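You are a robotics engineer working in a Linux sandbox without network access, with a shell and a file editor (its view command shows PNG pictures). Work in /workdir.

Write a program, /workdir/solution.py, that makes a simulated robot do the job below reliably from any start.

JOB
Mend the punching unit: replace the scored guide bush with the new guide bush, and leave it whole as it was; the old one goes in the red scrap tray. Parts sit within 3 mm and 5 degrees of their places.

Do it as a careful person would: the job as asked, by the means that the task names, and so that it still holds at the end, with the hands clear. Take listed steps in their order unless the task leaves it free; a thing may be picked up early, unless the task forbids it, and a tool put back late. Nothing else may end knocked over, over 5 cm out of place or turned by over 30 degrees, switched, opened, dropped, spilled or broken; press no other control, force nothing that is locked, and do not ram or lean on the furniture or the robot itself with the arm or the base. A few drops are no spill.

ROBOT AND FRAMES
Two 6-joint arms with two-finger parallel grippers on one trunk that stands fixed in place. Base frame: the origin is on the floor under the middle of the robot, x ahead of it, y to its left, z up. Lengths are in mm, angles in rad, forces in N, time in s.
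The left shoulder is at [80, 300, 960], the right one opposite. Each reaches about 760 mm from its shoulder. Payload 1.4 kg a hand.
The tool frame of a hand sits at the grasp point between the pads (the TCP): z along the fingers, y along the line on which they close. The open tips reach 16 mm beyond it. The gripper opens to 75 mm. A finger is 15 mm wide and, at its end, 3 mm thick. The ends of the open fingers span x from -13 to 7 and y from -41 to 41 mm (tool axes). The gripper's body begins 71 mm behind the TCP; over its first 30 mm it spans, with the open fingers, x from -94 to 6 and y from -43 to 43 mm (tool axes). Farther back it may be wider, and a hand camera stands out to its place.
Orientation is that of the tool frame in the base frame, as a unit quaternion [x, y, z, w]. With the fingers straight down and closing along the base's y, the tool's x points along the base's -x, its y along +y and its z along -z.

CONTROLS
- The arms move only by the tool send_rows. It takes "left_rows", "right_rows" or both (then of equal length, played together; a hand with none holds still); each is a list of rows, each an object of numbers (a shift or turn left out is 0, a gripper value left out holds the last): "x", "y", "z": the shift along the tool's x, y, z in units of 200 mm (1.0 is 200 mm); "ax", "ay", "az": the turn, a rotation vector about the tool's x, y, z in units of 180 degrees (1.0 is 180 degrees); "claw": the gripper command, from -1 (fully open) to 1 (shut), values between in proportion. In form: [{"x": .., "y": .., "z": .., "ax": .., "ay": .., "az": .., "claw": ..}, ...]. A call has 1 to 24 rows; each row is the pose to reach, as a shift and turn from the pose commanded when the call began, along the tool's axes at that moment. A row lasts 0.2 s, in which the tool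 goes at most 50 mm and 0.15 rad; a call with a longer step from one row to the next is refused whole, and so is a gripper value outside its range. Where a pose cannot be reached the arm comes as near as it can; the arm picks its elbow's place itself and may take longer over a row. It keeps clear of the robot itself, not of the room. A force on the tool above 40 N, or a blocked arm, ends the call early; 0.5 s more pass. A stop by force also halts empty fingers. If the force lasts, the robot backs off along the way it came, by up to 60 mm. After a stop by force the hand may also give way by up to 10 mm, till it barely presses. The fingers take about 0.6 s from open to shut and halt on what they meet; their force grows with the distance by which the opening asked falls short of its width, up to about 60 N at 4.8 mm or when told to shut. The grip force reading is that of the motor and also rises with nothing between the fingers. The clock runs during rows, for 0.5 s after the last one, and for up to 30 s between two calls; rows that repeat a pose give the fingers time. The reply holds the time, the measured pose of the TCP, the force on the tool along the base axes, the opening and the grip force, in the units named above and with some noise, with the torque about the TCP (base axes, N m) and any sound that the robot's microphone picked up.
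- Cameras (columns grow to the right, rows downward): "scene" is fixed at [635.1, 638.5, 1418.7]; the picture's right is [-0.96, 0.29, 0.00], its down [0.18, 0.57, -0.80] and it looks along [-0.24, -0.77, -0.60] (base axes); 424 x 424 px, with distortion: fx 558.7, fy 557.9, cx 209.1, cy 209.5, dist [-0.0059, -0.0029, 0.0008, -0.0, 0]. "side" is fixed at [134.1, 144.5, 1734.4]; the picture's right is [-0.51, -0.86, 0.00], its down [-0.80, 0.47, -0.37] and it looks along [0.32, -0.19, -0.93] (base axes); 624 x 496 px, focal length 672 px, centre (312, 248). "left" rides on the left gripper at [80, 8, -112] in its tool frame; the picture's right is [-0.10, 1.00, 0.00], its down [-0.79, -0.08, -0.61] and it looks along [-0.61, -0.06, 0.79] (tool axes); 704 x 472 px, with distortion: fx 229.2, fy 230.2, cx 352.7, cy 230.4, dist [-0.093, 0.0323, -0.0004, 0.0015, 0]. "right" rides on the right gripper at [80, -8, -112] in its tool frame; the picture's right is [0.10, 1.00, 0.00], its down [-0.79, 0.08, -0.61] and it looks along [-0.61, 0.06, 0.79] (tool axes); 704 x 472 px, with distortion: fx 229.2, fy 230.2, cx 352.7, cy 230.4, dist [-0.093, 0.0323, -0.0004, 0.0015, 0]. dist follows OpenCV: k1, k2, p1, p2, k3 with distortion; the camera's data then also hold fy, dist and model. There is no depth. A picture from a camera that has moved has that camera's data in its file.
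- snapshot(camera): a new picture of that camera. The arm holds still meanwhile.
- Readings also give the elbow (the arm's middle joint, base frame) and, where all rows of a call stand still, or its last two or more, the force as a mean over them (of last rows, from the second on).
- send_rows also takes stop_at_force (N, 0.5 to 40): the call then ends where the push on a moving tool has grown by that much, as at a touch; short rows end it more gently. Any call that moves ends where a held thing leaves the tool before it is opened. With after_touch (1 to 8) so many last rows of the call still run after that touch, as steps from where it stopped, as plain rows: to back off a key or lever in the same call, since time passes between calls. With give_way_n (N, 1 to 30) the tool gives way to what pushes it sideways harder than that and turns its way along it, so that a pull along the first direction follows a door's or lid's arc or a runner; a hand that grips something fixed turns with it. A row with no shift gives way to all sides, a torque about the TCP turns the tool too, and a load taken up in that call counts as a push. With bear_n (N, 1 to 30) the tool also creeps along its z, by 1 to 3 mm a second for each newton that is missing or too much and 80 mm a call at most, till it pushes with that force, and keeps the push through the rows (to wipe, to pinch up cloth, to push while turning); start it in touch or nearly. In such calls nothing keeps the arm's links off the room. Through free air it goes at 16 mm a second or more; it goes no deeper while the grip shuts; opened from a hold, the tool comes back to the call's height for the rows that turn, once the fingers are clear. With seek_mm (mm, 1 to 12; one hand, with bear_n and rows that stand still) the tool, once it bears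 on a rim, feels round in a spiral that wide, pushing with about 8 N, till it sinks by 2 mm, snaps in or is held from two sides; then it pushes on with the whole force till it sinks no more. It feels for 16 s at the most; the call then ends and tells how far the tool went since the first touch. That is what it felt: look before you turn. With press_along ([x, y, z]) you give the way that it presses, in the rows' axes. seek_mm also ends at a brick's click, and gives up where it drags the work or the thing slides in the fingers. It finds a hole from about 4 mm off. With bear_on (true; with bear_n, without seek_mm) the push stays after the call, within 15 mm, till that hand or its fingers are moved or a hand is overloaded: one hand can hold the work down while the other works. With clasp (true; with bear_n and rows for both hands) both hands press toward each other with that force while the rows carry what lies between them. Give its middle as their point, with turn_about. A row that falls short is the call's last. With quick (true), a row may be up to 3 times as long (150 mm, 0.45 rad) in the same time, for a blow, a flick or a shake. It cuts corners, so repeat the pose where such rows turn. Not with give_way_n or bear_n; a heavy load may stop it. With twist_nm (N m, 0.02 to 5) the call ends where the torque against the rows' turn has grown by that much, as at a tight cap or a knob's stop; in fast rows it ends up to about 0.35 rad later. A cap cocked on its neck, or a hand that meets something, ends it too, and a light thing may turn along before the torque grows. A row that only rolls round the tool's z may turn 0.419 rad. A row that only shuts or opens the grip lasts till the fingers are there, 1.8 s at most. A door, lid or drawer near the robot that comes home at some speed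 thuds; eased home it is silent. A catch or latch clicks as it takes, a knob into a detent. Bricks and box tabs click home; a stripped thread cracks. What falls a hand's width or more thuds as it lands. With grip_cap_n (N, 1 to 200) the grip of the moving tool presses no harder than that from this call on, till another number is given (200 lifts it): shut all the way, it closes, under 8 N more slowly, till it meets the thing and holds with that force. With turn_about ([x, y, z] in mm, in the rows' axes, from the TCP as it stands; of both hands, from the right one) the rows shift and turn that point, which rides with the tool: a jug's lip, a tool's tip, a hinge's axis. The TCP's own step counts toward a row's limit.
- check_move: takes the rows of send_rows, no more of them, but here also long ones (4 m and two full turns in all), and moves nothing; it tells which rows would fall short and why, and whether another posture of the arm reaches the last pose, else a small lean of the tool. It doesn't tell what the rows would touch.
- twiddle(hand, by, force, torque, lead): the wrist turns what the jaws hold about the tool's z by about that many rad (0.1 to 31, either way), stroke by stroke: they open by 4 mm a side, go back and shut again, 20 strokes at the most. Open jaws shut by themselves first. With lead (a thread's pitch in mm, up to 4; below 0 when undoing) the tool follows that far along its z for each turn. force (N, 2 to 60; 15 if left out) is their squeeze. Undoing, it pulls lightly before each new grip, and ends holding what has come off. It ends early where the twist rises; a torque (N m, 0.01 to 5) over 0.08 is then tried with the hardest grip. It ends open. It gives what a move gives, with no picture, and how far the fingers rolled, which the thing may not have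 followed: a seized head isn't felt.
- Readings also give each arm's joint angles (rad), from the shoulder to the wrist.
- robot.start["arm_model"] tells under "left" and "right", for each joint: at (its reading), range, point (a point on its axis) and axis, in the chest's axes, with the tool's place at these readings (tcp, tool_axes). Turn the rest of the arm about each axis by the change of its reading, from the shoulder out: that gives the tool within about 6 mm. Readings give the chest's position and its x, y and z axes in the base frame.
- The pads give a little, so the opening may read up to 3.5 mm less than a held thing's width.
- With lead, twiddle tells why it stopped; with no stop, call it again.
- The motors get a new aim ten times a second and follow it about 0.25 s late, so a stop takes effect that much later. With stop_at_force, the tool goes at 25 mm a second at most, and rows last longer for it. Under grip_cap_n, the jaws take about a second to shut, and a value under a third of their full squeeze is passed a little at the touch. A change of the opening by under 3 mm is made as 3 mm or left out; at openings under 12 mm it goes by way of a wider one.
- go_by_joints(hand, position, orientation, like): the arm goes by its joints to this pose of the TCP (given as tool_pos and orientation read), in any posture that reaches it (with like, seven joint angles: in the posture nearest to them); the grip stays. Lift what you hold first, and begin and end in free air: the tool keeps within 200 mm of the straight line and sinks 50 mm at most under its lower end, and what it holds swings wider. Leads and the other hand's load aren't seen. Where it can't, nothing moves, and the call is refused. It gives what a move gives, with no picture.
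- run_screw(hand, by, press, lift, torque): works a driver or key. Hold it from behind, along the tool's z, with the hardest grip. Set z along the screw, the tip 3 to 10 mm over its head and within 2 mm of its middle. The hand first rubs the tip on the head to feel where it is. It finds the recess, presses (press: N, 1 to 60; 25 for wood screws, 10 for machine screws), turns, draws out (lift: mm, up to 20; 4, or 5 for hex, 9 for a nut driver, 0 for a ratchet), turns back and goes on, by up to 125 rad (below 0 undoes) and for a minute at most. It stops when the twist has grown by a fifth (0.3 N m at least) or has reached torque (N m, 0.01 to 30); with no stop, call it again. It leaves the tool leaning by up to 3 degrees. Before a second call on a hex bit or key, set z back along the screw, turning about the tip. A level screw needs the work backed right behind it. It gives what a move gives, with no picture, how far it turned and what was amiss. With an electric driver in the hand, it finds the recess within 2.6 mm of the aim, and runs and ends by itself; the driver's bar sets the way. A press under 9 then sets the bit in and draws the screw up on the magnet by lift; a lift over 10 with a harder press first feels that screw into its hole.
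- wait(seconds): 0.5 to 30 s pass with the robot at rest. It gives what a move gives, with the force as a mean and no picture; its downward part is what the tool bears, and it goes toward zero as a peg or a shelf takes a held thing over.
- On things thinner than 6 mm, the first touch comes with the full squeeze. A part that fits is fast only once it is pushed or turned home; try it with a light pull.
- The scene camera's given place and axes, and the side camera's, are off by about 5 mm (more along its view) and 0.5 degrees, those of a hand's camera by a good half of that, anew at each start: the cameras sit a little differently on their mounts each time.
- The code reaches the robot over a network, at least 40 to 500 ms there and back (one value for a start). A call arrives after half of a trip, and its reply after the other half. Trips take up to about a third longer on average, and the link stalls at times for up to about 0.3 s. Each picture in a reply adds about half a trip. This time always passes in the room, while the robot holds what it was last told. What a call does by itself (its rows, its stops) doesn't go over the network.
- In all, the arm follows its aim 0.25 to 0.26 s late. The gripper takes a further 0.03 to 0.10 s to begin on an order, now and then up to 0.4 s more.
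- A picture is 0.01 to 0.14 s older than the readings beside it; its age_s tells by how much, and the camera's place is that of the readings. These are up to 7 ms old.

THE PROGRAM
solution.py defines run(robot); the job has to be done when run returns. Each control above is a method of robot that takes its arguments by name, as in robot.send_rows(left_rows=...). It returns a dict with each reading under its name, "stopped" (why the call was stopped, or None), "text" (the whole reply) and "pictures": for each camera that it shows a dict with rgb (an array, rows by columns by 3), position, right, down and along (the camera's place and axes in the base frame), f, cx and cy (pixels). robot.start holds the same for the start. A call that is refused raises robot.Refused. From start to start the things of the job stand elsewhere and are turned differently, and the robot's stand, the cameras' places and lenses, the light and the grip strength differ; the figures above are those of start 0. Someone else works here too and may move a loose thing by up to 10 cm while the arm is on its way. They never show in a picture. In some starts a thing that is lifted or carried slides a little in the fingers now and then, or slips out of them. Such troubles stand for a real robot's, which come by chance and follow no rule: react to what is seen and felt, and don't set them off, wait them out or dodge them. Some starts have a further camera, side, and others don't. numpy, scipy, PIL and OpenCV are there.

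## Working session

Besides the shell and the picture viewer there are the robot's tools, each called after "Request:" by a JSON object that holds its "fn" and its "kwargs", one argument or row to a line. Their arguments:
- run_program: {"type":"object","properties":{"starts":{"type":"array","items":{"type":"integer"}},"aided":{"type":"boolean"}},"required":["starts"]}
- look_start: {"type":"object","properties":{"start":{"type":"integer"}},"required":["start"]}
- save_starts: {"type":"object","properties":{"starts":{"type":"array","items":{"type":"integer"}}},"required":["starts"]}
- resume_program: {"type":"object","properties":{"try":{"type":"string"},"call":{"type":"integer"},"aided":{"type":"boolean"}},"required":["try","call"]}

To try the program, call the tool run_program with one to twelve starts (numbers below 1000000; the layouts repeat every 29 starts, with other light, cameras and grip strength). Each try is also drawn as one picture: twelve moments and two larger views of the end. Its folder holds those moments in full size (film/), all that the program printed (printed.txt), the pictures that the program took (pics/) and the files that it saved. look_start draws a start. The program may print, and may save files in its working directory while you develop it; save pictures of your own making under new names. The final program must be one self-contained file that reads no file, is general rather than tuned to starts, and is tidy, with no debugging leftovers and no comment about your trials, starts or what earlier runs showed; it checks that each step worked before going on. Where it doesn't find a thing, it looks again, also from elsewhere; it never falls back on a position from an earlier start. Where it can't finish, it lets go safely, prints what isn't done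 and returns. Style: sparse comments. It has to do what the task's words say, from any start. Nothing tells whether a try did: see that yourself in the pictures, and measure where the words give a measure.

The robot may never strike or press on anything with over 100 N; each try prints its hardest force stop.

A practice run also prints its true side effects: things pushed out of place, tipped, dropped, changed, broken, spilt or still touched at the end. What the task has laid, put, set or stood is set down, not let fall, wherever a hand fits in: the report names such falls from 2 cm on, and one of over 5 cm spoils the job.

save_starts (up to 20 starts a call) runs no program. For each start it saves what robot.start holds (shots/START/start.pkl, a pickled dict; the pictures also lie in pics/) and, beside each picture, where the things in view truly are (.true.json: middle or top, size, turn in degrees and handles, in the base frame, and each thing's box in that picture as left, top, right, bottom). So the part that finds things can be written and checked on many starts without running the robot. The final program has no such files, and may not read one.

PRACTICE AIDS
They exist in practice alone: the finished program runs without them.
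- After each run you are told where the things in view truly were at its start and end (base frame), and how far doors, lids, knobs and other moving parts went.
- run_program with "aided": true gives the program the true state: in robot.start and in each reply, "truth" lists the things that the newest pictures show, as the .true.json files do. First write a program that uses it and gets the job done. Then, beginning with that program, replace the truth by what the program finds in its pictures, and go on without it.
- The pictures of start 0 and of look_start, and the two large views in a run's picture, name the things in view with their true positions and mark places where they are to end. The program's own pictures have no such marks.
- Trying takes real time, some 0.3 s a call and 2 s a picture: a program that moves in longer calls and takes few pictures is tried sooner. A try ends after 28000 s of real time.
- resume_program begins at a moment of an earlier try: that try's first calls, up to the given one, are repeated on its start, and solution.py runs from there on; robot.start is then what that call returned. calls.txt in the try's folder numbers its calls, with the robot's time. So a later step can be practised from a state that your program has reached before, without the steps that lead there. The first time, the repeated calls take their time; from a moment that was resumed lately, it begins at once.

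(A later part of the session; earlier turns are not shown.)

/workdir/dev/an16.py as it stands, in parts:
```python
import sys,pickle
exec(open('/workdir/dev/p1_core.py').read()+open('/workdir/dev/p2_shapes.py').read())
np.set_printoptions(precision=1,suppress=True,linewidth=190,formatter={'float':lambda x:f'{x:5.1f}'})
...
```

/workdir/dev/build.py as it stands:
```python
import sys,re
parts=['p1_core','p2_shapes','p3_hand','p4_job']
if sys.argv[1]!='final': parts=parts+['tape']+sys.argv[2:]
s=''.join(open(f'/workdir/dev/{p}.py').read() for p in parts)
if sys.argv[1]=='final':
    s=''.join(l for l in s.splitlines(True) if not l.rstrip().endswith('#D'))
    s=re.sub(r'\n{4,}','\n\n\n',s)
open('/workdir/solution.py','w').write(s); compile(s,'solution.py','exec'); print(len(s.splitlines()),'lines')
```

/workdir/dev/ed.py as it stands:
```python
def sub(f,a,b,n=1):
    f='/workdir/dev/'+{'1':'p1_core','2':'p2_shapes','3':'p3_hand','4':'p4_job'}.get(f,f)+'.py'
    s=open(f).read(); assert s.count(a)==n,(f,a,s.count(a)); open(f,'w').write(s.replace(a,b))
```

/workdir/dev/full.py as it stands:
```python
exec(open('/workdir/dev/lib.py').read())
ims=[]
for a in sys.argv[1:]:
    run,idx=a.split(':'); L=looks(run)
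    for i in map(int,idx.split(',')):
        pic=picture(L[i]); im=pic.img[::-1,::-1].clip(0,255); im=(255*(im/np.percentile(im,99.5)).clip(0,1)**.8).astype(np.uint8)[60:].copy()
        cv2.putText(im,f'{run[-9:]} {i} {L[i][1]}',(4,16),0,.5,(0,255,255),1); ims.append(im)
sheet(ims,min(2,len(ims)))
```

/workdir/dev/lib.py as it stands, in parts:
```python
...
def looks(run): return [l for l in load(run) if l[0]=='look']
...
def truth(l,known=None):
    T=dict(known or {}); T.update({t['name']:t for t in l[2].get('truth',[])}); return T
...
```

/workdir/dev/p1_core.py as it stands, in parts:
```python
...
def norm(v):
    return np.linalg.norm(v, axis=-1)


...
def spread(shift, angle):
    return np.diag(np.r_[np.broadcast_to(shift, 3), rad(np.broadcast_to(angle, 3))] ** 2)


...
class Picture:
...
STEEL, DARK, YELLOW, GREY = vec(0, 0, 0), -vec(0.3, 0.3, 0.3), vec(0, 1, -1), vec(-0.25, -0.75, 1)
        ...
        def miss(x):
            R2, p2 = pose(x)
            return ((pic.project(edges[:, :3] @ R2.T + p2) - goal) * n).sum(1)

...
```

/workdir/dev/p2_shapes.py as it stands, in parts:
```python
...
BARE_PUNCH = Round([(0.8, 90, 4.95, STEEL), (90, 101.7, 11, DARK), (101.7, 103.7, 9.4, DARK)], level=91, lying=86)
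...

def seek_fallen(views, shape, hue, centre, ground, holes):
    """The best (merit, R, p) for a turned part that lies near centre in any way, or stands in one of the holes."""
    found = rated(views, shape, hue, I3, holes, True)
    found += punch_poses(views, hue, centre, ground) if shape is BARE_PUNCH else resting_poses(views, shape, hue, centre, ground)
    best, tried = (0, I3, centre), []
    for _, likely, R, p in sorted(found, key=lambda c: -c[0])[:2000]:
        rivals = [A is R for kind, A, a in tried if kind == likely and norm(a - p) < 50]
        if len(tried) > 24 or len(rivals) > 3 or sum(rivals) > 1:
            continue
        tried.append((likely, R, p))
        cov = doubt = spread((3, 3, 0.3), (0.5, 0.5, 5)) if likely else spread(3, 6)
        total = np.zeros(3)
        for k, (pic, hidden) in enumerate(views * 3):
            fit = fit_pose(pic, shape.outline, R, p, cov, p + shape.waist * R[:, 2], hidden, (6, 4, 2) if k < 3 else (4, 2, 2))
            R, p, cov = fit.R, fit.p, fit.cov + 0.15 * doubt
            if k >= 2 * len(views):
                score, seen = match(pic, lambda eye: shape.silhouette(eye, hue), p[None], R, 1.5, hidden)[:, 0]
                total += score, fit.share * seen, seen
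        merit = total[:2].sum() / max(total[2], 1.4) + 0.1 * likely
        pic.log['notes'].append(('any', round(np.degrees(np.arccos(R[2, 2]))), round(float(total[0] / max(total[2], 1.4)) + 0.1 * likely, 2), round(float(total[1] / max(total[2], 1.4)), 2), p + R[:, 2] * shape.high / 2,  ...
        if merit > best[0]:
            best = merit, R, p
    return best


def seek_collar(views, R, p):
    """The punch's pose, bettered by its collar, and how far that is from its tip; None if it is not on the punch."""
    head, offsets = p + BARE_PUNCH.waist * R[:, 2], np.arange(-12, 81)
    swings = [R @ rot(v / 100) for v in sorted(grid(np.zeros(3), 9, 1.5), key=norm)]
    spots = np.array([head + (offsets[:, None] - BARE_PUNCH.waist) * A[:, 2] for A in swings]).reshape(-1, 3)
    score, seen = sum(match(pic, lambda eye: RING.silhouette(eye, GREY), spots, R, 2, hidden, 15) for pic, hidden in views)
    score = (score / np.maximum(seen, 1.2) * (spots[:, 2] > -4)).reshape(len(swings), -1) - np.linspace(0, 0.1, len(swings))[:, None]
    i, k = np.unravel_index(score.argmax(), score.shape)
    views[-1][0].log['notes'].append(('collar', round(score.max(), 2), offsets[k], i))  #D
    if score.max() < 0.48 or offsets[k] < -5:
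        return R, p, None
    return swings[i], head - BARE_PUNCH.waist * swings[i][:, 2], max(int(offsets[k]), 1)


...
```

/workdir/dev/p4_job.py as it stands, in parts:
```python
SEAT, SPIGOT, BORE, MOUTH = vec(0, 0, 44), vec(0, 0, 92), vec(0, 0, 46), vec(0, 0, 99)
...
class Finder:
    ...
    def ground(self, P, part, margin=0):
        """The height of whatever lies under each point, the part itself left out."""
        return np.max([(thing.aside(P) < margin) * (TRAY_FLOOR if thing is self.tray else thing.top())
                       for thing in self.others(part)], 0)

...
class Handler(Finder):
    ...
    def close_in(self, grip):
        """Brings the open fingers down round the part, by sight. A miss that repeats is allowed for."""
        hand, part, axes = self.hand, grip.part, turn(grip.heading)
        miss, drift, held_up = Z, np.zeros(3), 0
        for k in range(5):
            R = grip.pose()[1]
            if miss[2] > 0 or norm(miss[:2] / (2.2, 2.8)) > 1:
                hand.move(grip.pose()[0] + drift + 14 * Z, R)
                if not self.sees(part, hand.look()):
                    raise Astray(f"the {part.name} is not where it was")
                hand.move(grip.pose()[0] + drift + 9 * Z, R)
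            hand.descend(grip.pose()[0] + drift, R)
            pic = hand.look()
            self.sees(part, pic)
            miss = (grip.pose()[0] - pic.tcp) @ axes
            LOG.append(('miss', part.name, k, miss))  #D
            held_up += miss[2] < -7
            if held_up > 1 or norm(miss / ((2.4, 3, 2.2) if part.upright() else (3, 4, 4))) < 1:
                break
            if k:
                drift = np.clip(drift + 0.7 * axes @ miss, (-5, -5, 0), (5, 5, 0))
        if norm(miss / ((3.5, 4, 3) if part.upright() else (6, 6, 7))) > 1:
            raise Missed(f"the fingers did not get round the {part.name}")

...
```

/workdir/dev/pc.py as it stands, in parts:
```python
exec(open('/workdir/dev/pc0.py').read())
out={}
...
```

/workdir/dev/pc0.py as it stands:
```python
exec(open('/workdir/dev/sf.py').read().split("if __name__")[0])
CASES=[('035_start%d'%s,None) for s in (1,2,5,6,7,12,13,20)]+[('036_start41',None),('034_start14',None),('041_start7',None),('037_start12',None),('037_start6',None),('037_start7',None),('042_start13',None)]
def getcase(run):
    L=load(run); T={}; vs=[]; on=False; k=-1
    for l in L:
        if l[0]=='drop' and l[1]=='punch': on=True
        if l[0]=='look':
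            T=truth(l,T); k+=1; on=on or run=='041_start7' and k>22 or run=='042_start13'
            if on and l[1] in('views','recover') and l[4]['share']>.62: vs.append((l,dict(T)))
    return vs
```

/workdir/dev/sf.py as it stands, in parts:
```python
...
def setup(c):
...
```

```bash
cd /workdir; python3 dev/sum.py runs/046* | grep -v unplaced | head -30; python3 dev/show.py 046_start14 7 13 s | cut -c1-250; python3 dev/full.py 046_start14:8,9
```

```text
== 046_start14 Trouble the punch could not be put in its place | 
  3 any 85 0.87 0.67 other 48 0.74 0.53
  6 any 1 1.04 0.89 other 1 0.41 0.35
  found collar (5 -46 5) t0 err (-0 3 0) T 180
  found punch (35 -224 7) t85 err (-2 3 -1) T 86
  turn 94 at 96 sw/pitch 103 -27 -> (5 -46 0) 75 58
 13 c42 the fingers did not get round the punch
  turn 112 at 96 sw/pitch 103 -27 -> (5 -46 0) 60 58
 17 c58 the fingers did not get round the punch
  turn 184 at 96 sw/pitch 103 -27 -> (5 -46 0) 60 58
 26 c105 the fingers did not get round the punch
  turn 143 at 96 sw/pitch 105 -27 -> (5 -46 0) 75 58
 26 c107 the hand was held off by something
  turn 134 at 96 sw/pitch 105 -27 -> (5 -46 0) 60 58
 30 c123 the fingers did not get round the punch
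  turn 180 at 96 sw/pitch 105 -27 -> (5 -46 0) 75 58
 35 c148 the fingers did not get round the punch
  turn 149 at 96 sw/pitch 105 -27 -> (5 -46 0) 45 58
 40 c173 the fingers did not get round the punch
  turn 192 at 96 sw/pitch 105 -27 -> (5 -46 0) 60 58
 40 c175 the hand was held off by something
  turn 192 at 96 sw/pitch 105 -27 -> (5 -46 0) 60 58
 40 c177 the hand was held off by something
  turn 188 at 96 sw/pitch 105 -27 -> (5 -46 0) 60 58
 49 c224 the fingers did not get round the punch
  turn 132 at 96 sw/pitch 105 -27 -> (5 -46 0) 75 58
 54 c249 the fingers did not get round the punch
  turn 178 at 96 sw/pitch 105 -27 -> (5 -46 0) 75 58
 61 c285 the fingers did not get round the punch
7 c23 grasp 0.00/0 tcp(37.8 -176.9 97.4) g37.8 seek 0.66 0.49 92 (45.7 -270.4 -10.7)|height 0.49 (9.0 5.4 -13.1)|seek 0.7 0.53 99 (45.7 -271.0 2.3)
      c24 n19 t142 tcp(35.1 -175.5 28.9) lag(-3.6 -1.8 4.3) F(-5.7 -3.5 1.6) Mz0.01 g37.8  
8 c25 close_in 0.00/0 tcp(36.1 -174.7 28.7) g37.8 seek 0.68 0.57 108 (45.3 -271.5 2.1)|height 0.57 (-0.5 -0.6 -0.2)|seek 0.68 0.57 109 (45.3 -271.5 2.3)
      c26 n2 t144 tcp(40.0 -174.6 26.1) lag(-1.2 0.5 5.5) F(-1.2 -1.4 1.5) Mz-0.04 g37.8  
      c27 n1 t145 tcp(40.7 -174.4 25.6) lag(-0.7 0.4 7.9) F(-6.4 -1.7 3.1) Mz0.06 g37.8  
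      c28 n1 t145 tcp(40.9 -174.2 25.4) lag(-0.7 0.4 10.7) F(-6.2 -2.3 4.2) Mz0.07 g37.8  
      c29 n1 t146 tcp(41.2 -174.1 25.4) lag(-0.5 0.3 14.6) F(-2.5 -0.6 5.6) Mz0.01 g37.8  
      c30 n1 t147 tcp(42.4 -173.7 24.9) lag(0.8 0.7 18.4) F(-4.3 -1.1 7.9) Mz0.07 g37.8  
      c31 n1 t148 tcp(42.5 -173.9 24.8) lag(2.4 0.7 22.9) F(0.7 0.0 8.5) Mz0.01 g37.8  
      c32 n1 t149 tcp(42.3 -174.1 24.6) lag(5.1 1.0 27.8) F(0.6 0.5 9.6) Mz0.0 g37.8  
      c33 n1 t149 tcp(42.0 -174.1 24.3) lag(7.8 1.5 33.1) F(1.0 -0.8 13.2) Mz0.02 g37.8  
9 c34 close_in 0.00/0 tcp(43.0 -173.3 24.4) g37.8 seek 0.71 0.59 110 (45.3 -271.8 0.7)|height 0.59 (0.0 -0.3 -1.7)|seek 0.71 0.57 106 (45.6 -272.0 2.3)
   miss punch 0 (-1.0 1.3 -6.7)
      c35 n1 t150 tcp(41.5 -174.0 24.1) lag(8.9 3.0 33.6) F(-7.9 -2.8 12.7) Mz0.16 g37.8  
10 c36 close_in 0.00/0 tcp(42.6 -173.5 24.1) g37.8 seek 0.73 0.56 105 (45.1 -271.8 0.3)|height 0.56 (-0.5 0.2 -2.0)|seek 0.73 0.54 101 (45.4 -272.0 2.3)
   miss punch 1 (-0.9 1.0 -6.4)
      c37 n1 t152 tcp(41.5 -175.7 24.2) lag(13.9 3.0 34.5) F(-0.1 0.4 12.5) Mz0.1 g37.8  
11 c38 close_in 0.00/0 tcp(42.4 -175.1 24.4) g37.8 seek 0.73 0.6 113 (45.0 -273.4 0.6)|height 0.6 (-0.4 -1.4 -1.7)|seek 0.73 0.58 109 (45.2 -273.6 2.3)
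   miss punch 2 (-0.8 0.7 -6.7)
      c39 n1 t153 tcp(41.6 -176.2 24.6) lag(13.3 4.1 32.9) F(3.6 2.8 11.7) Mz-0.07 g37.5  
12 c40 close_in 0.00/0 tcp(41.8 -175.4 24.6) g37.5 seek 0.71 0.53 98 (44.2 -273.8 0.5)|height 0.53 (-1.0 -0.2 -1.8)|seek 0.71 0.54 101 (44.5 -273.9 2.3)
   miss punch 3 (-0.8 0.7 -6.9)
      c41 n1 t154 tcp(41.2 -176.6 24.9) lag(12.1 4.4 29.2) F(3.6 1.7 11.1) Mz-0.08 g37.5  
```

View /tmp/v.png

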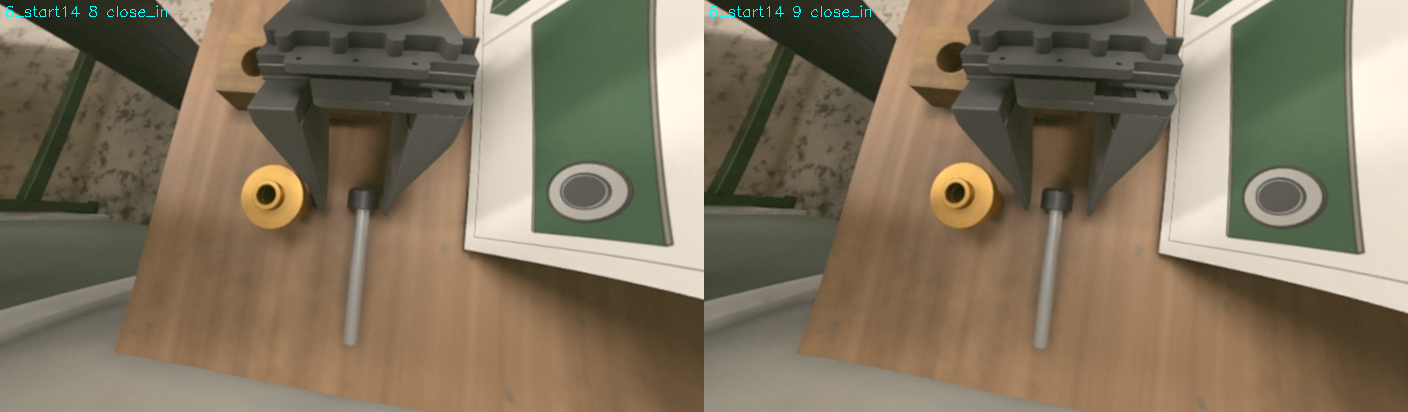

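```bash
cd /workdir; cat > /tmp/e.py <<'E'
exec(open('/workdir/dev/ed.py').read())
sub('4','''            held_up += miss[2] < -7
''','''            held_up += miss[2] < -5
''')
sub('4','else (6, 6, 7))) > 1:','else (6, 6, 9))) > 1:')
E
python3 /tmp/e.py;  python3 dev/mkr.py t_punch.txt 035_start7:27 035_start12:25 035_start13:25 035_start6:24 035_start20:26 037_start12:25 037_start7:26 037_start6:25 034_start14:24 >/dev/null
```

```text
(no output)
```

Request:
{"fn": "resume_program", "kwargs": {
  "try": "034_start14",
  "call": 24,
  "aided": true
}}

```text
start 14: the program ran to its end; ended at 177 s after 50 calls; force stops 0; side effects: none; picture: runs/047_start14/film.png
truly, at the start (base frame, mm): guide bush middle [469.0, -313.0, 767.0], turned -11.0 degrees; stripper spring middle [483.0, -122.0, 849.0], turned -90.0 degrees; spring collar middle [483.0, -122.0, 871.0], turned -90.0 degrees; headed punch middle [483.0, -122.0, 838.0], turned -90.0 degrees; scored guide bush middle [483.0, -122.0, 811.0], turned -90.0 degrees; red scrap tray top [473.0, 100.0, 744.0], turned -90.0 degrees; tool block middle [463.0, -215.0, 755.0], turned -90.0 degrees; punching unit frame middle [483.0, -66.0, 781.0], turned -90.0 degrees; scrap tray middle [473.0, 100.0, 754.0], turned -90.0 degrees; green plug gauge middle [449.0, 253.0, 773.0], turned -90.0 degrees; blue plug gauge middle [425.0, 297.0, 773.0], turned -90.0 degrees; red plug gauge middle [497.0, 253.0, 773.0], turned -90.0 degrees; white plug gauge middle [473.0, 297.0, 773.0], turned -90.0 degrees; gauge block middle [473.0, 275.0, 751.0], turned -90.0 degrees; yellow plug gauge middle [521.0, 297.0, 773.0], turned -90.0 degrees
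truly, at the end (base frame, mm): guide bush middle [469.0, -313.0, 767.0], turned -11.0 degrees; stripper spring middle [483.0, -122.0, 849.0], turned -90.0 degrees; spring collar middle [488.0, -171.0, 745.0], turned 94.0 degrees; headed punch middle [515.0, -351.0, 748.0], turned -177.0 degrees; scored guide bush middle [483.0, -122.0, 811.0], turned -90.0 degrees; red scrap tray top [473.0, 100.0, 744.0], turned -90.0 degrees; tool block middle [462.0, -216.0, 755.0], turned -90.0 degrees; blue plug gauge middle [425.0, 297.0, 773.0], turned -90.0 degrees; green plug gauge middle [449.0, 253.0, 773.0], turned -90.0 degrees; white plug gauge middle [473.0, 297.0, 773.0], turned -90.0 degrees; punching unit frame middle [483.0, -66.0, 781.0], turned -90.0 degrees; red plug gauge middle [497.0, 253.0, 773.0], turned -90.0 degrees; gauge block middle [473.0, 275.0, 751.0], turned -90.0 degrees; yellow plug gauge middle [521.0, 297.0, 773.0], turned -90.0 degrees; leaflet middle [696.0, -123.0, 873.0], turned -92.0 degrees; stamped bracket middle [417.0, 470.0, 751.0], turned -90.0 degrees
Trouble the punch lies where it can't be gripped
```

```bash
cd /workdir; python3 dev/sum.py runs/047* | grep -v unplaced | head -30; python3 dev/show.py 047_start14 9 18 s | cut -c1-330 | tail -32
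```

```text
== 047_start14 Trouble the punch lies where it can't be gripped | 
  3 any 85 0.91 0.67 other 46 0.7 0.54
  6 any 1 1.03 0.86 other 1 0.44 0.35
  found collar (5 -46 5) t0 err (0 4 0) T 180
  found punch (36 -224 7) t85 err (-1 4 -1) T 86
  turn 94 at 96 sw/pitch 103 -27 -> (5 -46 0) 75 58
  STOP stopped in row 12 (right hand): the held thing left the tool; the comm
 11 c39 drop punch (40 -274 52)
  15 any 65 0.84 0.5 other 68 0.6 0.38
  found punch (-30 -78 32) t66 err (-62 151 24) T 86
9 c34 close_in 0.00/0 tcp(41.4 -172.2 23.6) g37.8 seek 0.73 0.6 112 (44.5 -270.7 -0.3)|height 0.6 (-0.4 -0.0 -2.2)|seek 0.73 0.58 108 (44.8 -271.0 1.9)
   miss punch 0 (-1.1 0.6 -5.9)
      c35 n1 t152 tcp(40.3 -174.3 23.5) lag(4.6 1.2 29.9) F(-6.1 -1.3 10.3) Mz0.21 g37.8  
10 c36 close_in 0.00/0 tcp(41.3 -173.5 23.3) g37.8 seek 0.73 0.56 103 (42.6 -272.1 -0.0)|height 0.56 (-2.2 -1.1 -1.9)|seek 0.73 0.53 98 (42.2 -272.3 1.9)
   miss punch 1 (-1.1 0.3 -5.7)
      c37 n3 t153 tcp(37.8 -174.6 23.7) lag(2.1 0.9 30.1) F(-4.1 -1.2 11.9) Mz0.26 g20.4  
11 c38 grasp 0.00/0 tcp(38.7 -173.6 23.7) g20.4 
      c39 n14 t157 tcp(34.7 -175.6 73.7) lag(-2.8 -0.2 -32.3) F(0.7 -1.6 0.4) Mz0.03 g0.0 stopped in row 12 (right hand): the held thing left the tool; the commanded pose is now the measured one 
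   drop punch (39.8 -274.4 52.2)
      c40 n3 t158 tcp(34.6 -175.4 73.9) lag(-0.1 0.2 0.2) F(-0.4 0.2 0.0) Mz-0.02 g39.9  
   astray the punch slipped out of the fingers
      c41 n7 t160 tcp(32.4 -176.6 106.5) lag(-2.2 -0.6 -9.6) F(-0.4 0.2 -1.9) Mz-0.01 g39.9  
      c42 n22 t166 tcp(-6.5 -178.7 180.8) lag(-1.7 0.7 -3.4) F(4.5 -0.2 0.8) Mz0.02 g39.9  
12 c43 views 0.96/311 tcp(-9.0 -183.0 178.4) g39.9 
      c44 n12 t169 tcp(11.3 -146.5 184.7) lag(-0.2 -0.4 2.9) F(-4.2 -1.2 -1.0) Mz0.04 g39.9  
13 c45 views 1.00/8 tcp(10.6 -146.3 184.8) g39.9 
      c46 n23 t174 tcp(7.9 -209.4 187.3) lag(-3.8 3.7 2.8) F(-7.1 4.4 -2.0) Mz-0.26 g39.9  
14 c47 views 0.66/178 tcp(9.4 -207.9 184.5) g39.9 
      c48 n7 t177 tcp(-63.0 -227.9 190.5) lag(-0.1 2.4 -1.8) F(3.7 -0.7 0.4) Mz0.04 g39.9  
15 c49 views 0.94/296 tcp(-60.4 -227.2 191.6) g39.9 any 72 0.2 0.33 (28.1 -163.8 -1.2) 0|any 88 0.14 0.34 (14.0 -172.0 25.2) 0|any 65 0.84 0.5 (-26.5 -65.2 18.7) 0|any 78 0.23 0.37 (25.1 -167.3 13.0) 0|any 72 0.23 0.35 (36.5 -159.8 -8.8) 0|any 33 0.43 0.44 (0.2 -55.6 34.4) 0|any 104 0.3 0.29 (-11.4 -75.5 55.8) 0|any 68 0.6 0.38 
   found punch (4.0 -45.2 10.7) (-0.7 -0.6 0.4) 15.0
```

```bash
cd /workdir; cat dev/ovl.py | head -12; python3 dev/ovl.py 047_start14:12,14,15 041_start7:45
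```

```text
exec(open('/workdir/dev/lib.py').read())
ims=[]
for a in sys.argv[1:]:
    run,idx=a.split(':'); L=looks(run)
    for i in map(int,idx.split(',')):
        pic=picture(L[i]); e=frame_outline(pic.t); P,uv,n=normals(pic,e,I3,np.zeros(3))
        ok=pic.inside(uv)&~behind_hand(pic.eye,(P-pic.tcp)@pic.axes,pic.gap)
        im=pic.img.clip(0,255); im=(255*(im/np.percentile(im,99.5)).clip(0,1)**.7).astype(np.uint8); im=cv2.resize(im,None,fx=2,fy=2,interpolation=cv2.INTER_CUBIC)
        for u in uv[ok]: cv2.circle(im,(int(2*u[0]+.5),int(2*u[1]+.5)),1,(255,0,255),-1)
        c=np.clip((2*uv[ok].mean(0)).astype(int),(300,300),(1408-300,944-300))
        im=im[c[1]-300:c[1]+300,c[0]-300:c[0]+300][::-1,::-1].copy()
        cv2.putText(im,f'{run[-9:]} {i} {L[i][1]} {L[i][4]["share"]:.2f}',(4,16),0,.5,(0,255,255),1); ims.append(im)
```

View /tmp/v.png

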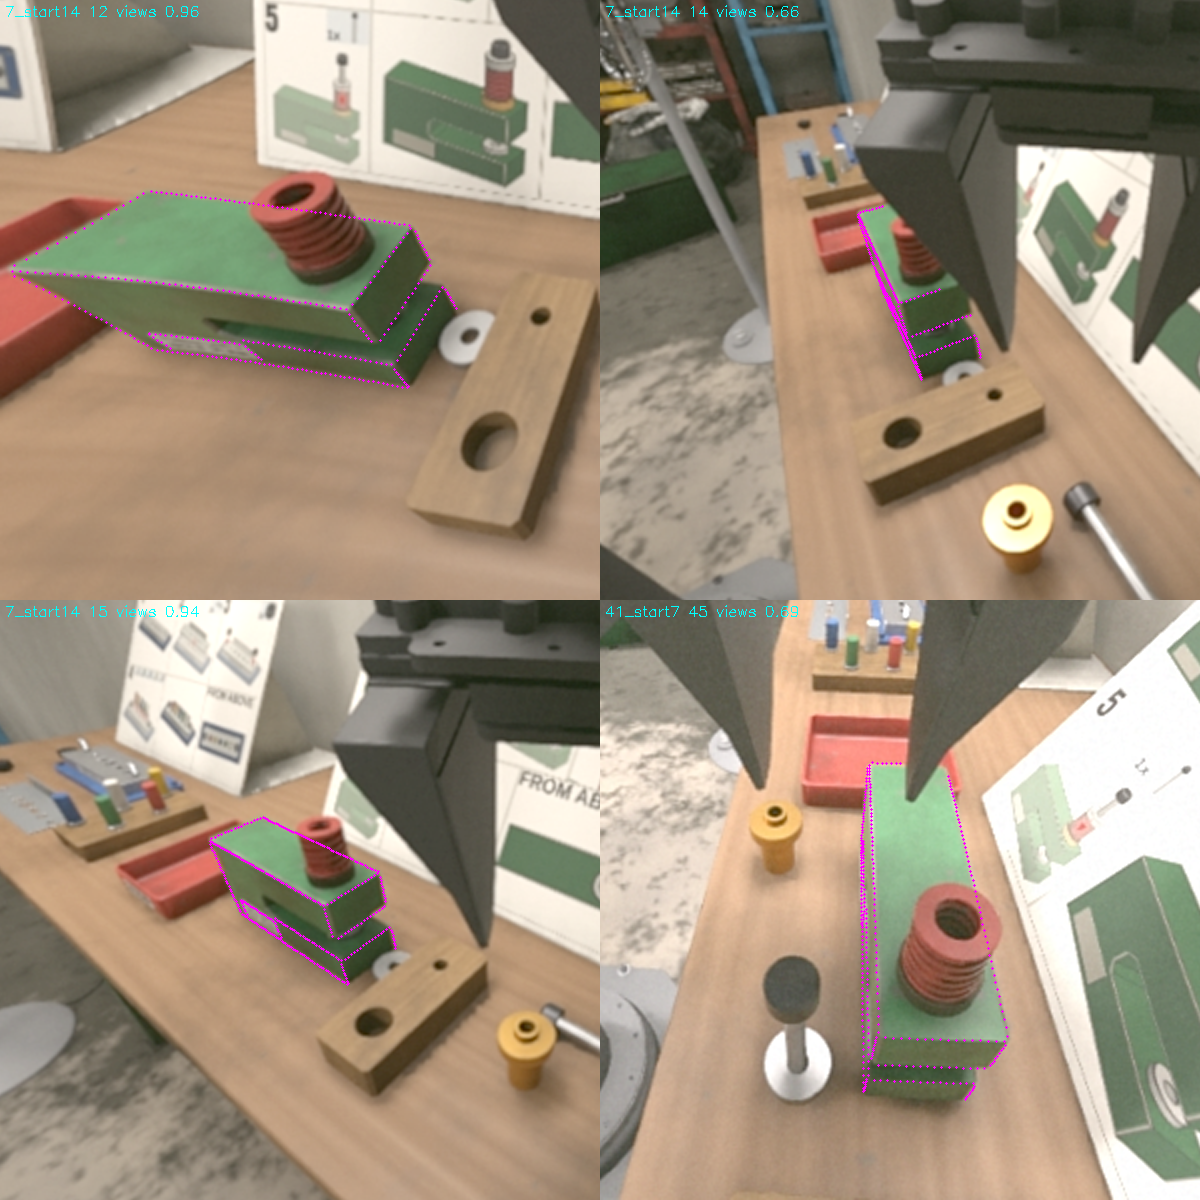

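```bash
cd /workdir; cat > /tmp/t.py <<'E'
exec(open('/workdir/dev/pc0.py').read())
src=open('/workdir/dev/p2_shapes.py').read(); a=src.index('def seek_fallen'); b=src.index('def seek_collar')
for run,ks in (('047_start14',(12,14,15)),('045_start14',(8,10,11))):
    L=looks(run); T={}
    for l in L[:ks[-1]+1]: T=truth(l,T)
    c=dict(vs=[L[k] for k in ks],part='punch'); tr=toW(T,'headed punch')[0]
    for slack in (0,2,4):
        exec(src[a:b].replace('fit.cov + 0.15 * doubt',f'fit.cov + 0.15 * doubt + spread(({slack},{slack},{slack}/2), 0.01)'))
        F,part,views,target=setup(c); F.punch.p=None
        m,R,p=seek_fallen(views,BARE_PUNCH,DARK+GREY,target,lambda P:F.ground(P,part,-2),BORE+np.arange(0,56,2)[:,None]*Z)
        N=[n for v in views for n in v[0].log['notes'] if n[0]=='any']
        b_=lambda N: max([(round(n[2]+n[3],2),n[1],n[2],n[3],n[4]) for n in N],default='',key=lambda x:x[0])
        print(run,slack,tr,'good',b_([n for n in N if norm(n[4]-tr)<14]),'bad',b_([n for n in N if norm(n[4]-tr)>=14]),flush=True)
E
timeout 500 python3 /tmp/t.py
```

```text
047_start14 0 [  32.  -229.5    8. ] good  bad (1.34, 67, 0.84, 0.5, array([-25.4, -65. ,  21. ]))
047_start14 2 [  32.  -229.5    8. ] good  bad (1.37, 67, 0.85, 0.52, array([-25.5, -65.2,  21.4]))
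047_start14 4 [  32.  -229.5    8. ] good  bad (1.35, 66, 0.83, 0.52, array([-26.4, -65.6,  20.5]))
045_start14 0 [  37.  -227.5    8. ] good (0.97, 92, 0.53, 0.44, array([  35.4, -221.9,    3.4])) bad (1.32, 67, 0.83, 0.49, array([-25.5, -64.7,  20. ]))
045_start14 2 [  37.  -227.5    8. ] good (0.9, 90, 0.45, 0.45, array([  36.2, -222. ,    0.4])) bad (1.35, 68, 0.85, 0.5, array([-25.2, -64.9,  21.2]))
045_start14 4 [  37.  -227.5    8. ] good (0.71, 85, 0.15, 0.56, array([  36. , -221.4,   -1.9])) bad (1.34, 67, 0.83, 0.51, array([-25.4, -65. ,  21.2]))
```

Request:
{"fn": "resume_program", "kwargs": {
  "try": "035_start6",
  "call": 24,
  "aided": true
}}

```text
start 6: the program ran to its end; ended at 474 s after 140 calls; force stops 0; side effects: none; picture: runs/048_start6/film.png
truly, at the start (base frame, mm): guide bush middle [502.0, -300.0, 767.0], turned -93.0 degrees; stripper spring middle [483.0, -122.0, 849.0], turned -90.0 degrees; spring collar middle [483.0, -122.0, 871.0], turned -90.0 degrees; headed punch middle [483.0, -122.0, 838.0], turned -90.0 degrees; scored guide bush middle [483.0, -122.0, 811.0], turned -90.0 degrees; red scrap tray top [473.0, 100.0, 744.0], turned -90.0 degrees; tool block middle [463.0, -215.0, 755.0], turned -90.0 degrees; punching unit frame middle [483.0, -66.0, 781.0], turned -90.0 degrees; scrap tray middle [473.0, 100.0, 754.0], turned -90.0 degrees; green plug gauge middle [449.0, 253.0, 773.0], turned -90.0 degrees; blue plug gauge middle [425.0, 297.0, 773.0], turned -90.0 degrees; red plug gauge middle [497.0, 253.0, 773.0], turned -90.0 degrees; white plug gauge middle [473.0, 297.0, 773.0], turned -90.0 degrees; gauge block middle [473.0, 275.0, 751.0], turned -90.0 degrees; yellow plug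 gauge middle [521.0, 297.0, 773.0], turned -90.0 degrees; leaflet middle [654.0, -194.0, 873.0], turned -92.0 degrees
truly, at the end (base frame, mm): guide bush middle [538.0, -340.0, 755.0], turned 150.0 degrees; stripper spring middle [483.0, -122.0, 849.0], turned -90.0 degrees; spring collar middle [474.0, -17.0, 839.0], turned 173.0 degrees; headed punch middle [466.0, -48.0, 834.0], turned 175.0 degrees; scored guide bush middle [483.0, -122.0, 811.0], turned -90.0 degrees; red scrap tray top [473.0, 100.0, 744.0], turned -90.0 degrees; leaflet middle [654.0, -194.0, 873.0], turned -92.0 degrees; punching unit frame middle [483.0, -66.0, 781.0], turned -90.0 degrees; tool block middle [463.0, -215.0, 755.0], turned -90.0 degrees; scrap tray middle [473.0, 100.0, 754.0], turned -90.0 degrees; blue plug gauge middle [425.0, 297.0, 773.0], turned -90.0 degrees; green plug gauge middle [449.0, 253.0, 773.0], turned -90.0 degrees; white plug gauge middle [473.0, 297.0, 773.0], turned -90.0 degrees; red plug gauge middle [497.0, 253.0, 773.0], turned -90.0 degrees; gauge block middle [473.0, 275.0, 751.0], turned -90.0 degrees; yellow plug gauge middle [521.0, 297.0, 773.0], turned -90.0 degrees
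Trouble the punch could not be put in its place
```

```bash
cd /workdir; python3 dev/sum.py runs/048* | grep -v unplaced | head -50; python3 dev/show.py 048_start6 6 18 | cut -c1-260 
```

```text
== 048_start6 Trouble the punch could not be put in its place | 
  3 any 77 0.84 0.58 other 150 0.21 0.44
  found punch (-25 -207 9) t77 err (3 5 -3) T 82
  turn 606 at 85 sw/pitch 86 -27 -> (0 0 46) 0 50
 4 c17 the hand was held off by something
  turn 652 at 85 sw/pitch 82 -15 -> (0 0 46) 0 62
 5 c22 the hand was held off by something
  turn 628 at 85 sw/pitch 81 -21 -> (0 0 46) 0 56
 6 c27 the hand was held off by something
  turn 635 at 85 sw/pitch 81 -15 -> (0 0 46) 30 62
 7 c32 the hand was held off by something
  turn 638 at 85 sw/pitch 81 -21 -> (0 0 46) 45 56
 8 c37 the hand was held off by something
  turn 648 at 85 sw/pitch 81 -15 -> (0 0 46) -15 62
 9 c42 the hand was held off by something
  turn 644 at 85 sw/pitch 81 -21 -> (0 0 46) 15 56
 10 c47 the hand was held off by something
  turn 645 at 85 sw/pitch 81 -21 -> (0 0 46) 60 56
 11 c52 the hand was held off by something
  turn 654 at 85 sw/pitch 81 -21 -> (0 0 46) 15 56
 20 c89 the hand was held off by something
 20 c90 a place is out of the arm's reach
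 20 c91 a place is out of the arm's reach
  26 any 80 0.66 0.45 other 87 0.4 0.4
  29 any 70 0.39 0.5 other 68 0.4 0.41
  32 any 51 0.47 0.39 other 146 0.31 0.44
  36 any 104 0.46 0.37 other 137 0.39 0.38
  39 any 88 0.19 0.29 other 31 0.22 0.25
  found punch (-16 74 93) t81 err (1 1 -1) T 82
6 c25 grasp 0.00/0 tcp(-12.9 -172.2 89.5) g50.0 seek 0.69 0.61 157 (-41.6 -248.3 -4.8)|height 0.61 (0.3 2.1 -2.2)|seek 0.69 0.66 169 (-41.7 -248.6 -2.6)
   astray the hand was held off by something
   turn punch 635 85.0 33.6 81 -15 (0.0 0.0 46.0) 30 62
7 c30 grasp 0.00/0 tcp(-15.6 -172.2 89.2) g50.0 seek 0.78 0.61 137 (-41.2 -249.8 -3.8)|height 0.61 (0.6 -1.2 -1.2)|seek 0.78 0.61 137 (-41.4 -250.1 -2.6)
   astray the hand was held off by something
   turn punch 638 85.0 33.6 81 -21 (0.0 0.0 46.0) 45 56
8 c35 grasp 0.00/0 tcp(-13.6 -171.0 90.0) g50.0 seek 0.65 0.64 165 (-41.7 -248.8 -2.2)|height 0.64 (-0.3 1.3 0.4)|seek 0.65 0.65 166 (-41.7 -248.8 -2.6)
   astray the hand was held off by something
   turn punch 648 85.0 33.6 81 -15 (0.0 0.0 46.0) -15 62
9 c40 grasp 0.00/0 tcp(-16.3 -172.2 88.1) g50.0 seek 0.74 0.68 152 (-41.2 -250.7 -1.6)|height 0.68 (0.5 -1.9 1.0)|seek 0.74 0.67 150 (-41.1 -250.4 -2.6)
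   astray the hand was held off by something
   turn punch 644 85.0 33.6 81 -21 (0.0 0.0 46.0) 15 56
10 c45 grasp 0.00/0 tcp(-12.2 -170.8 90.2) g50.0 seek 0.66 0.69 176 (-41.7 -249.2 -0.4)|height 0.69 (-0.6 1.2 2.2)|seek 0.66 0.67 171 (-41.6 -248.8 -2.6)
   astray the hand was held off by something
   turn punch 645 85.0 33.6 81 -21 (0.0 0.0 46.0) 60 56
11 c50 grasp 0.00/0 tcp(-13.0 -169.9 90.9) g50.0 seek 0.66 0.65 183 (-41.7 -251.3 1.0)|height 0.65 (-0.0 -2.5 3.6)|seek 0.66 0.65 182 (-41.7 -251.1 -2.6)
   astray the hand was held off by something
   turn punch 654 85.0 33.6 81 -21 (0.0 0.0 46.0) 15 56
12 c55 grasp 0.00/0 tcp(-14.8 -172.3 89.1) g50.0 seek 0.66 0.67 173 (-41.2 -248.3 -4.6)|height 0.67 (0.5 2.8 -2.0)|seek 0.66 0.68 177 (-41.4 -248.7 -2.6)
13 c57 close_in 0.00/0 tcp(-13.8 -170.0 38.4) g50.0 seek 0.83 0.65 149 (-41.0 -248.3 -4.9)|height 0.65 (0.5 0.3 -2.3)|seek 0.83 0.61 140 (-41.2 -248.9 -2.6)
14 c66 close_in 0.00/0 tcp(-14.9 -170.8 25.5) g50.0 seek 0.81 0.63 137 (-39.7 -249.2 -3.2)|height 0.63 (1.5 -0.3 -0.6)|seek 0.81 0.6 131 (-39.7 -249.4 -2.6)
   miss punch 0 (1.9 -3.1 -1.8)
15 c68 close_in 0.00/0 tcp(-7.4 -170.2 31.3) g50.0 seek 0.83 0.55 125 (-40.9 -249.7 -4.9)|height 0.55 (-1.3 -0.2 -2.3)|seek 0.83 0.57 128 (-41.0 -250.2 -2.6)
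16 c77 close_in 0.00/0 tcp(-13.0 -171.3 25.8) g49.9 seek 0.8 0.62 135 (-40.4 -249.4 -6.3)|height 0.62 (0.7 0.8 -3.7)|seek 0.79 0.61 134 (-40.4 -249.7 -2.6)
   miss punch 1 (1.3 -0.4 -4.6)
17 c80 close_in 0.00/0 tcp(-12.3 -169.5 28.4) g50.0 seek 0.83 0.5 108 (-39.0 -248.0 -3.4)|height 0.5 (1.4 1.7 -0.8)|seek 0.83 0.54 117 (-39.3 -248.2 -2.6)
   miss punch 2 (1.2 -0.5 -4.7)
```

```bash
cd /workdir; python3 dev/show.py 048_start6 18 24 s | cut -c1-230 | head -40;  python3 dev/full.py 048_start6:19,20,21,22
```

```text
18 c82 close_in 0.00/0 tcp(-12.5 -169.5 28.4) g49.9 seek 0.79 0.48 105 (-39.7 -247.3 -5.4)|height 0.48 (-0.4 0.9 -2.8)|seek 0.8 0.54 118 (-39.8 -247.5 -2.6)
   miss punch 3 (1.7 -0.2 -6.7)
      c83 n1 t230 tcp(-11.8 -168.7 30.3) lag(7.7 -5.2 28.6) F(-0.9 -2.3 10.8) Mz-0.06 g49.9  
      c84 n1 t231 tcp(-11.5 -168.5 30.4) lag(8.7 -6.3 34.2) F(-3.3 -2.2 11.7) Mz-0.01 g50.0  
19 c85 close_in 0.00/0 tcp(-12.3 -169.0 30.6) g50.0 seek 0.82 0.54 118 (-40.0 -247.1 -3.1)|height 0.54 (-0.2 0.4 -0.5)|seek 0.82 0.56 121 (-40.0 -247.2 -2.6)
   miss punch 4 (1.4 0.4 -7.0)
      c86 n3 t233 tcp(-14.6 -168.0 29.5) lag(5.6 -5.7 33.3) F(-2.8 -2.0 10.3) Mz0.0 g32.2  
20 c87 grasp 0.00/0 tcp(-15.3 -168.7 29.6) g32.2 
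      c88 n15 t237 tcp(-19.5 -164.6 104.2) lag(-1.7 -0.9 -16.3) F(-1.0 -0.2 -3.6) Mz-0.03 g32.2  
      c89 n1 t238 tcp(-19.1 -164.0 102.9) lag(0.4 0.6 -1.3) F(-0.6 -0.6 -0.3) Mz0.01 g32.2  
   astray the hand was held off by something
      c90 n2 t239 tcp(-21.0 -159.8 100.9) lag(2.5 -1.0 -3.0) F(-4.0 -0.1 -2.6) Mz0.0 g32.2  
   astray a place is out of the arm's reach
      c91 n1 t242 tcp(-23.9 -157.7 103.1) lag(1.6 -0.7 -4.9) F(-6.3 -3.4 -1.3) Mz0.03 g32.2  
   astray a place is out of the arm's reach
      c92 n1 t246 tcp(-25.3 -156.7 107.3) lag(3.3 -0.2 -1.2) F(-0.1 -1.1 -1.3) Mz0.04 g32.2  
      c93 n24 t255 tcp(-6.3 53.8 172.0) lag(-4.1 -5.1 -1.3) F(-7.3 -5.3 -3.7) Mz0.04 g32.2  
      c94 n10 t258 tcp(0.3 111.0 136.8) lag(0.2 -1.1 14.1) F(1.7 0.4 2.4) Mz0.0 g32.2  
21 c95 lay 0.92/178 tcp(-1.9 115.3 130.2) g32.2 part(-1.3 56.9 64.0) tilt(3.4 42.9) err(4.8 7.0 -5.9) T56 held 0.6 103 (1.1 0.2 0.0) (-0.2 -1.1 0.0)|slid 0.69 156 (0.4 -1.1 1.7) (-0.0 -0.7 0.7)
      c96 n8 t260 tcp(-4.0 105.3 105.2) lag(7.2 4.1 20.0) F(-0.8 -0.6 4.0) Mz0.0 g32.2  
22 c97 lay 0.90/170 tcp(-5.9 103.5 103.7) g32.2 part(-12.1 38.2 45.4) tilt(6.5 46.3) err(3.6 5.5 -5.6) T75 
      c98 n9 t263 tcp(-4.9 104.3 103.9) lag(7.9 2.2 33.0) F(3.3 4.5 10.1) Mz-0.03 g32.2  
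      c99 n3 t265 tcp(-6.0 104.0 102.8) lag(18.3 3.1 55.9) F(0.7 1.3 13.8) Mz-0.03 g32.2  
      c100 n3 t266 tcp(-6.3 103.8 102.5) lag(18.4 3.2 57.1) F(0.4 -0.4 15.4) Mz0.04 g32.2  
23 c101 release 0.89/168 tcp(-5.6 103.5 103.5) g32.2 part(-11.9 38.2 45.3) tilt(6.6 46.3) err(2.9 5.4 -5.7) T76 
      c102 n2 t267 tcp(-4.1 104.7 105.1) lag(6.8 1.5 18.7) F(-1.3 0.2 5.5) Mz-0.01 g32.2  
      c103 n3 t268 tcp(-1.8 104.2 104.8) lag(9.1 0.9 18.4) F(1.8 1.3 5.8) Mz0.01 g55.1  
      c104 n14 t272 tcp(-7.1 103.9 185.9) lag(-1.0 -1.6 -9.1) F(-1.6 -1.5 -0.6) Mz0.07 g55.3  
      c105 n10 t275 tcp(-37.8 82.5 181.4) lag(3.0 0.8 -6.6) F(4.4 3.4 0.7) Mz0.0 g55.3  
```

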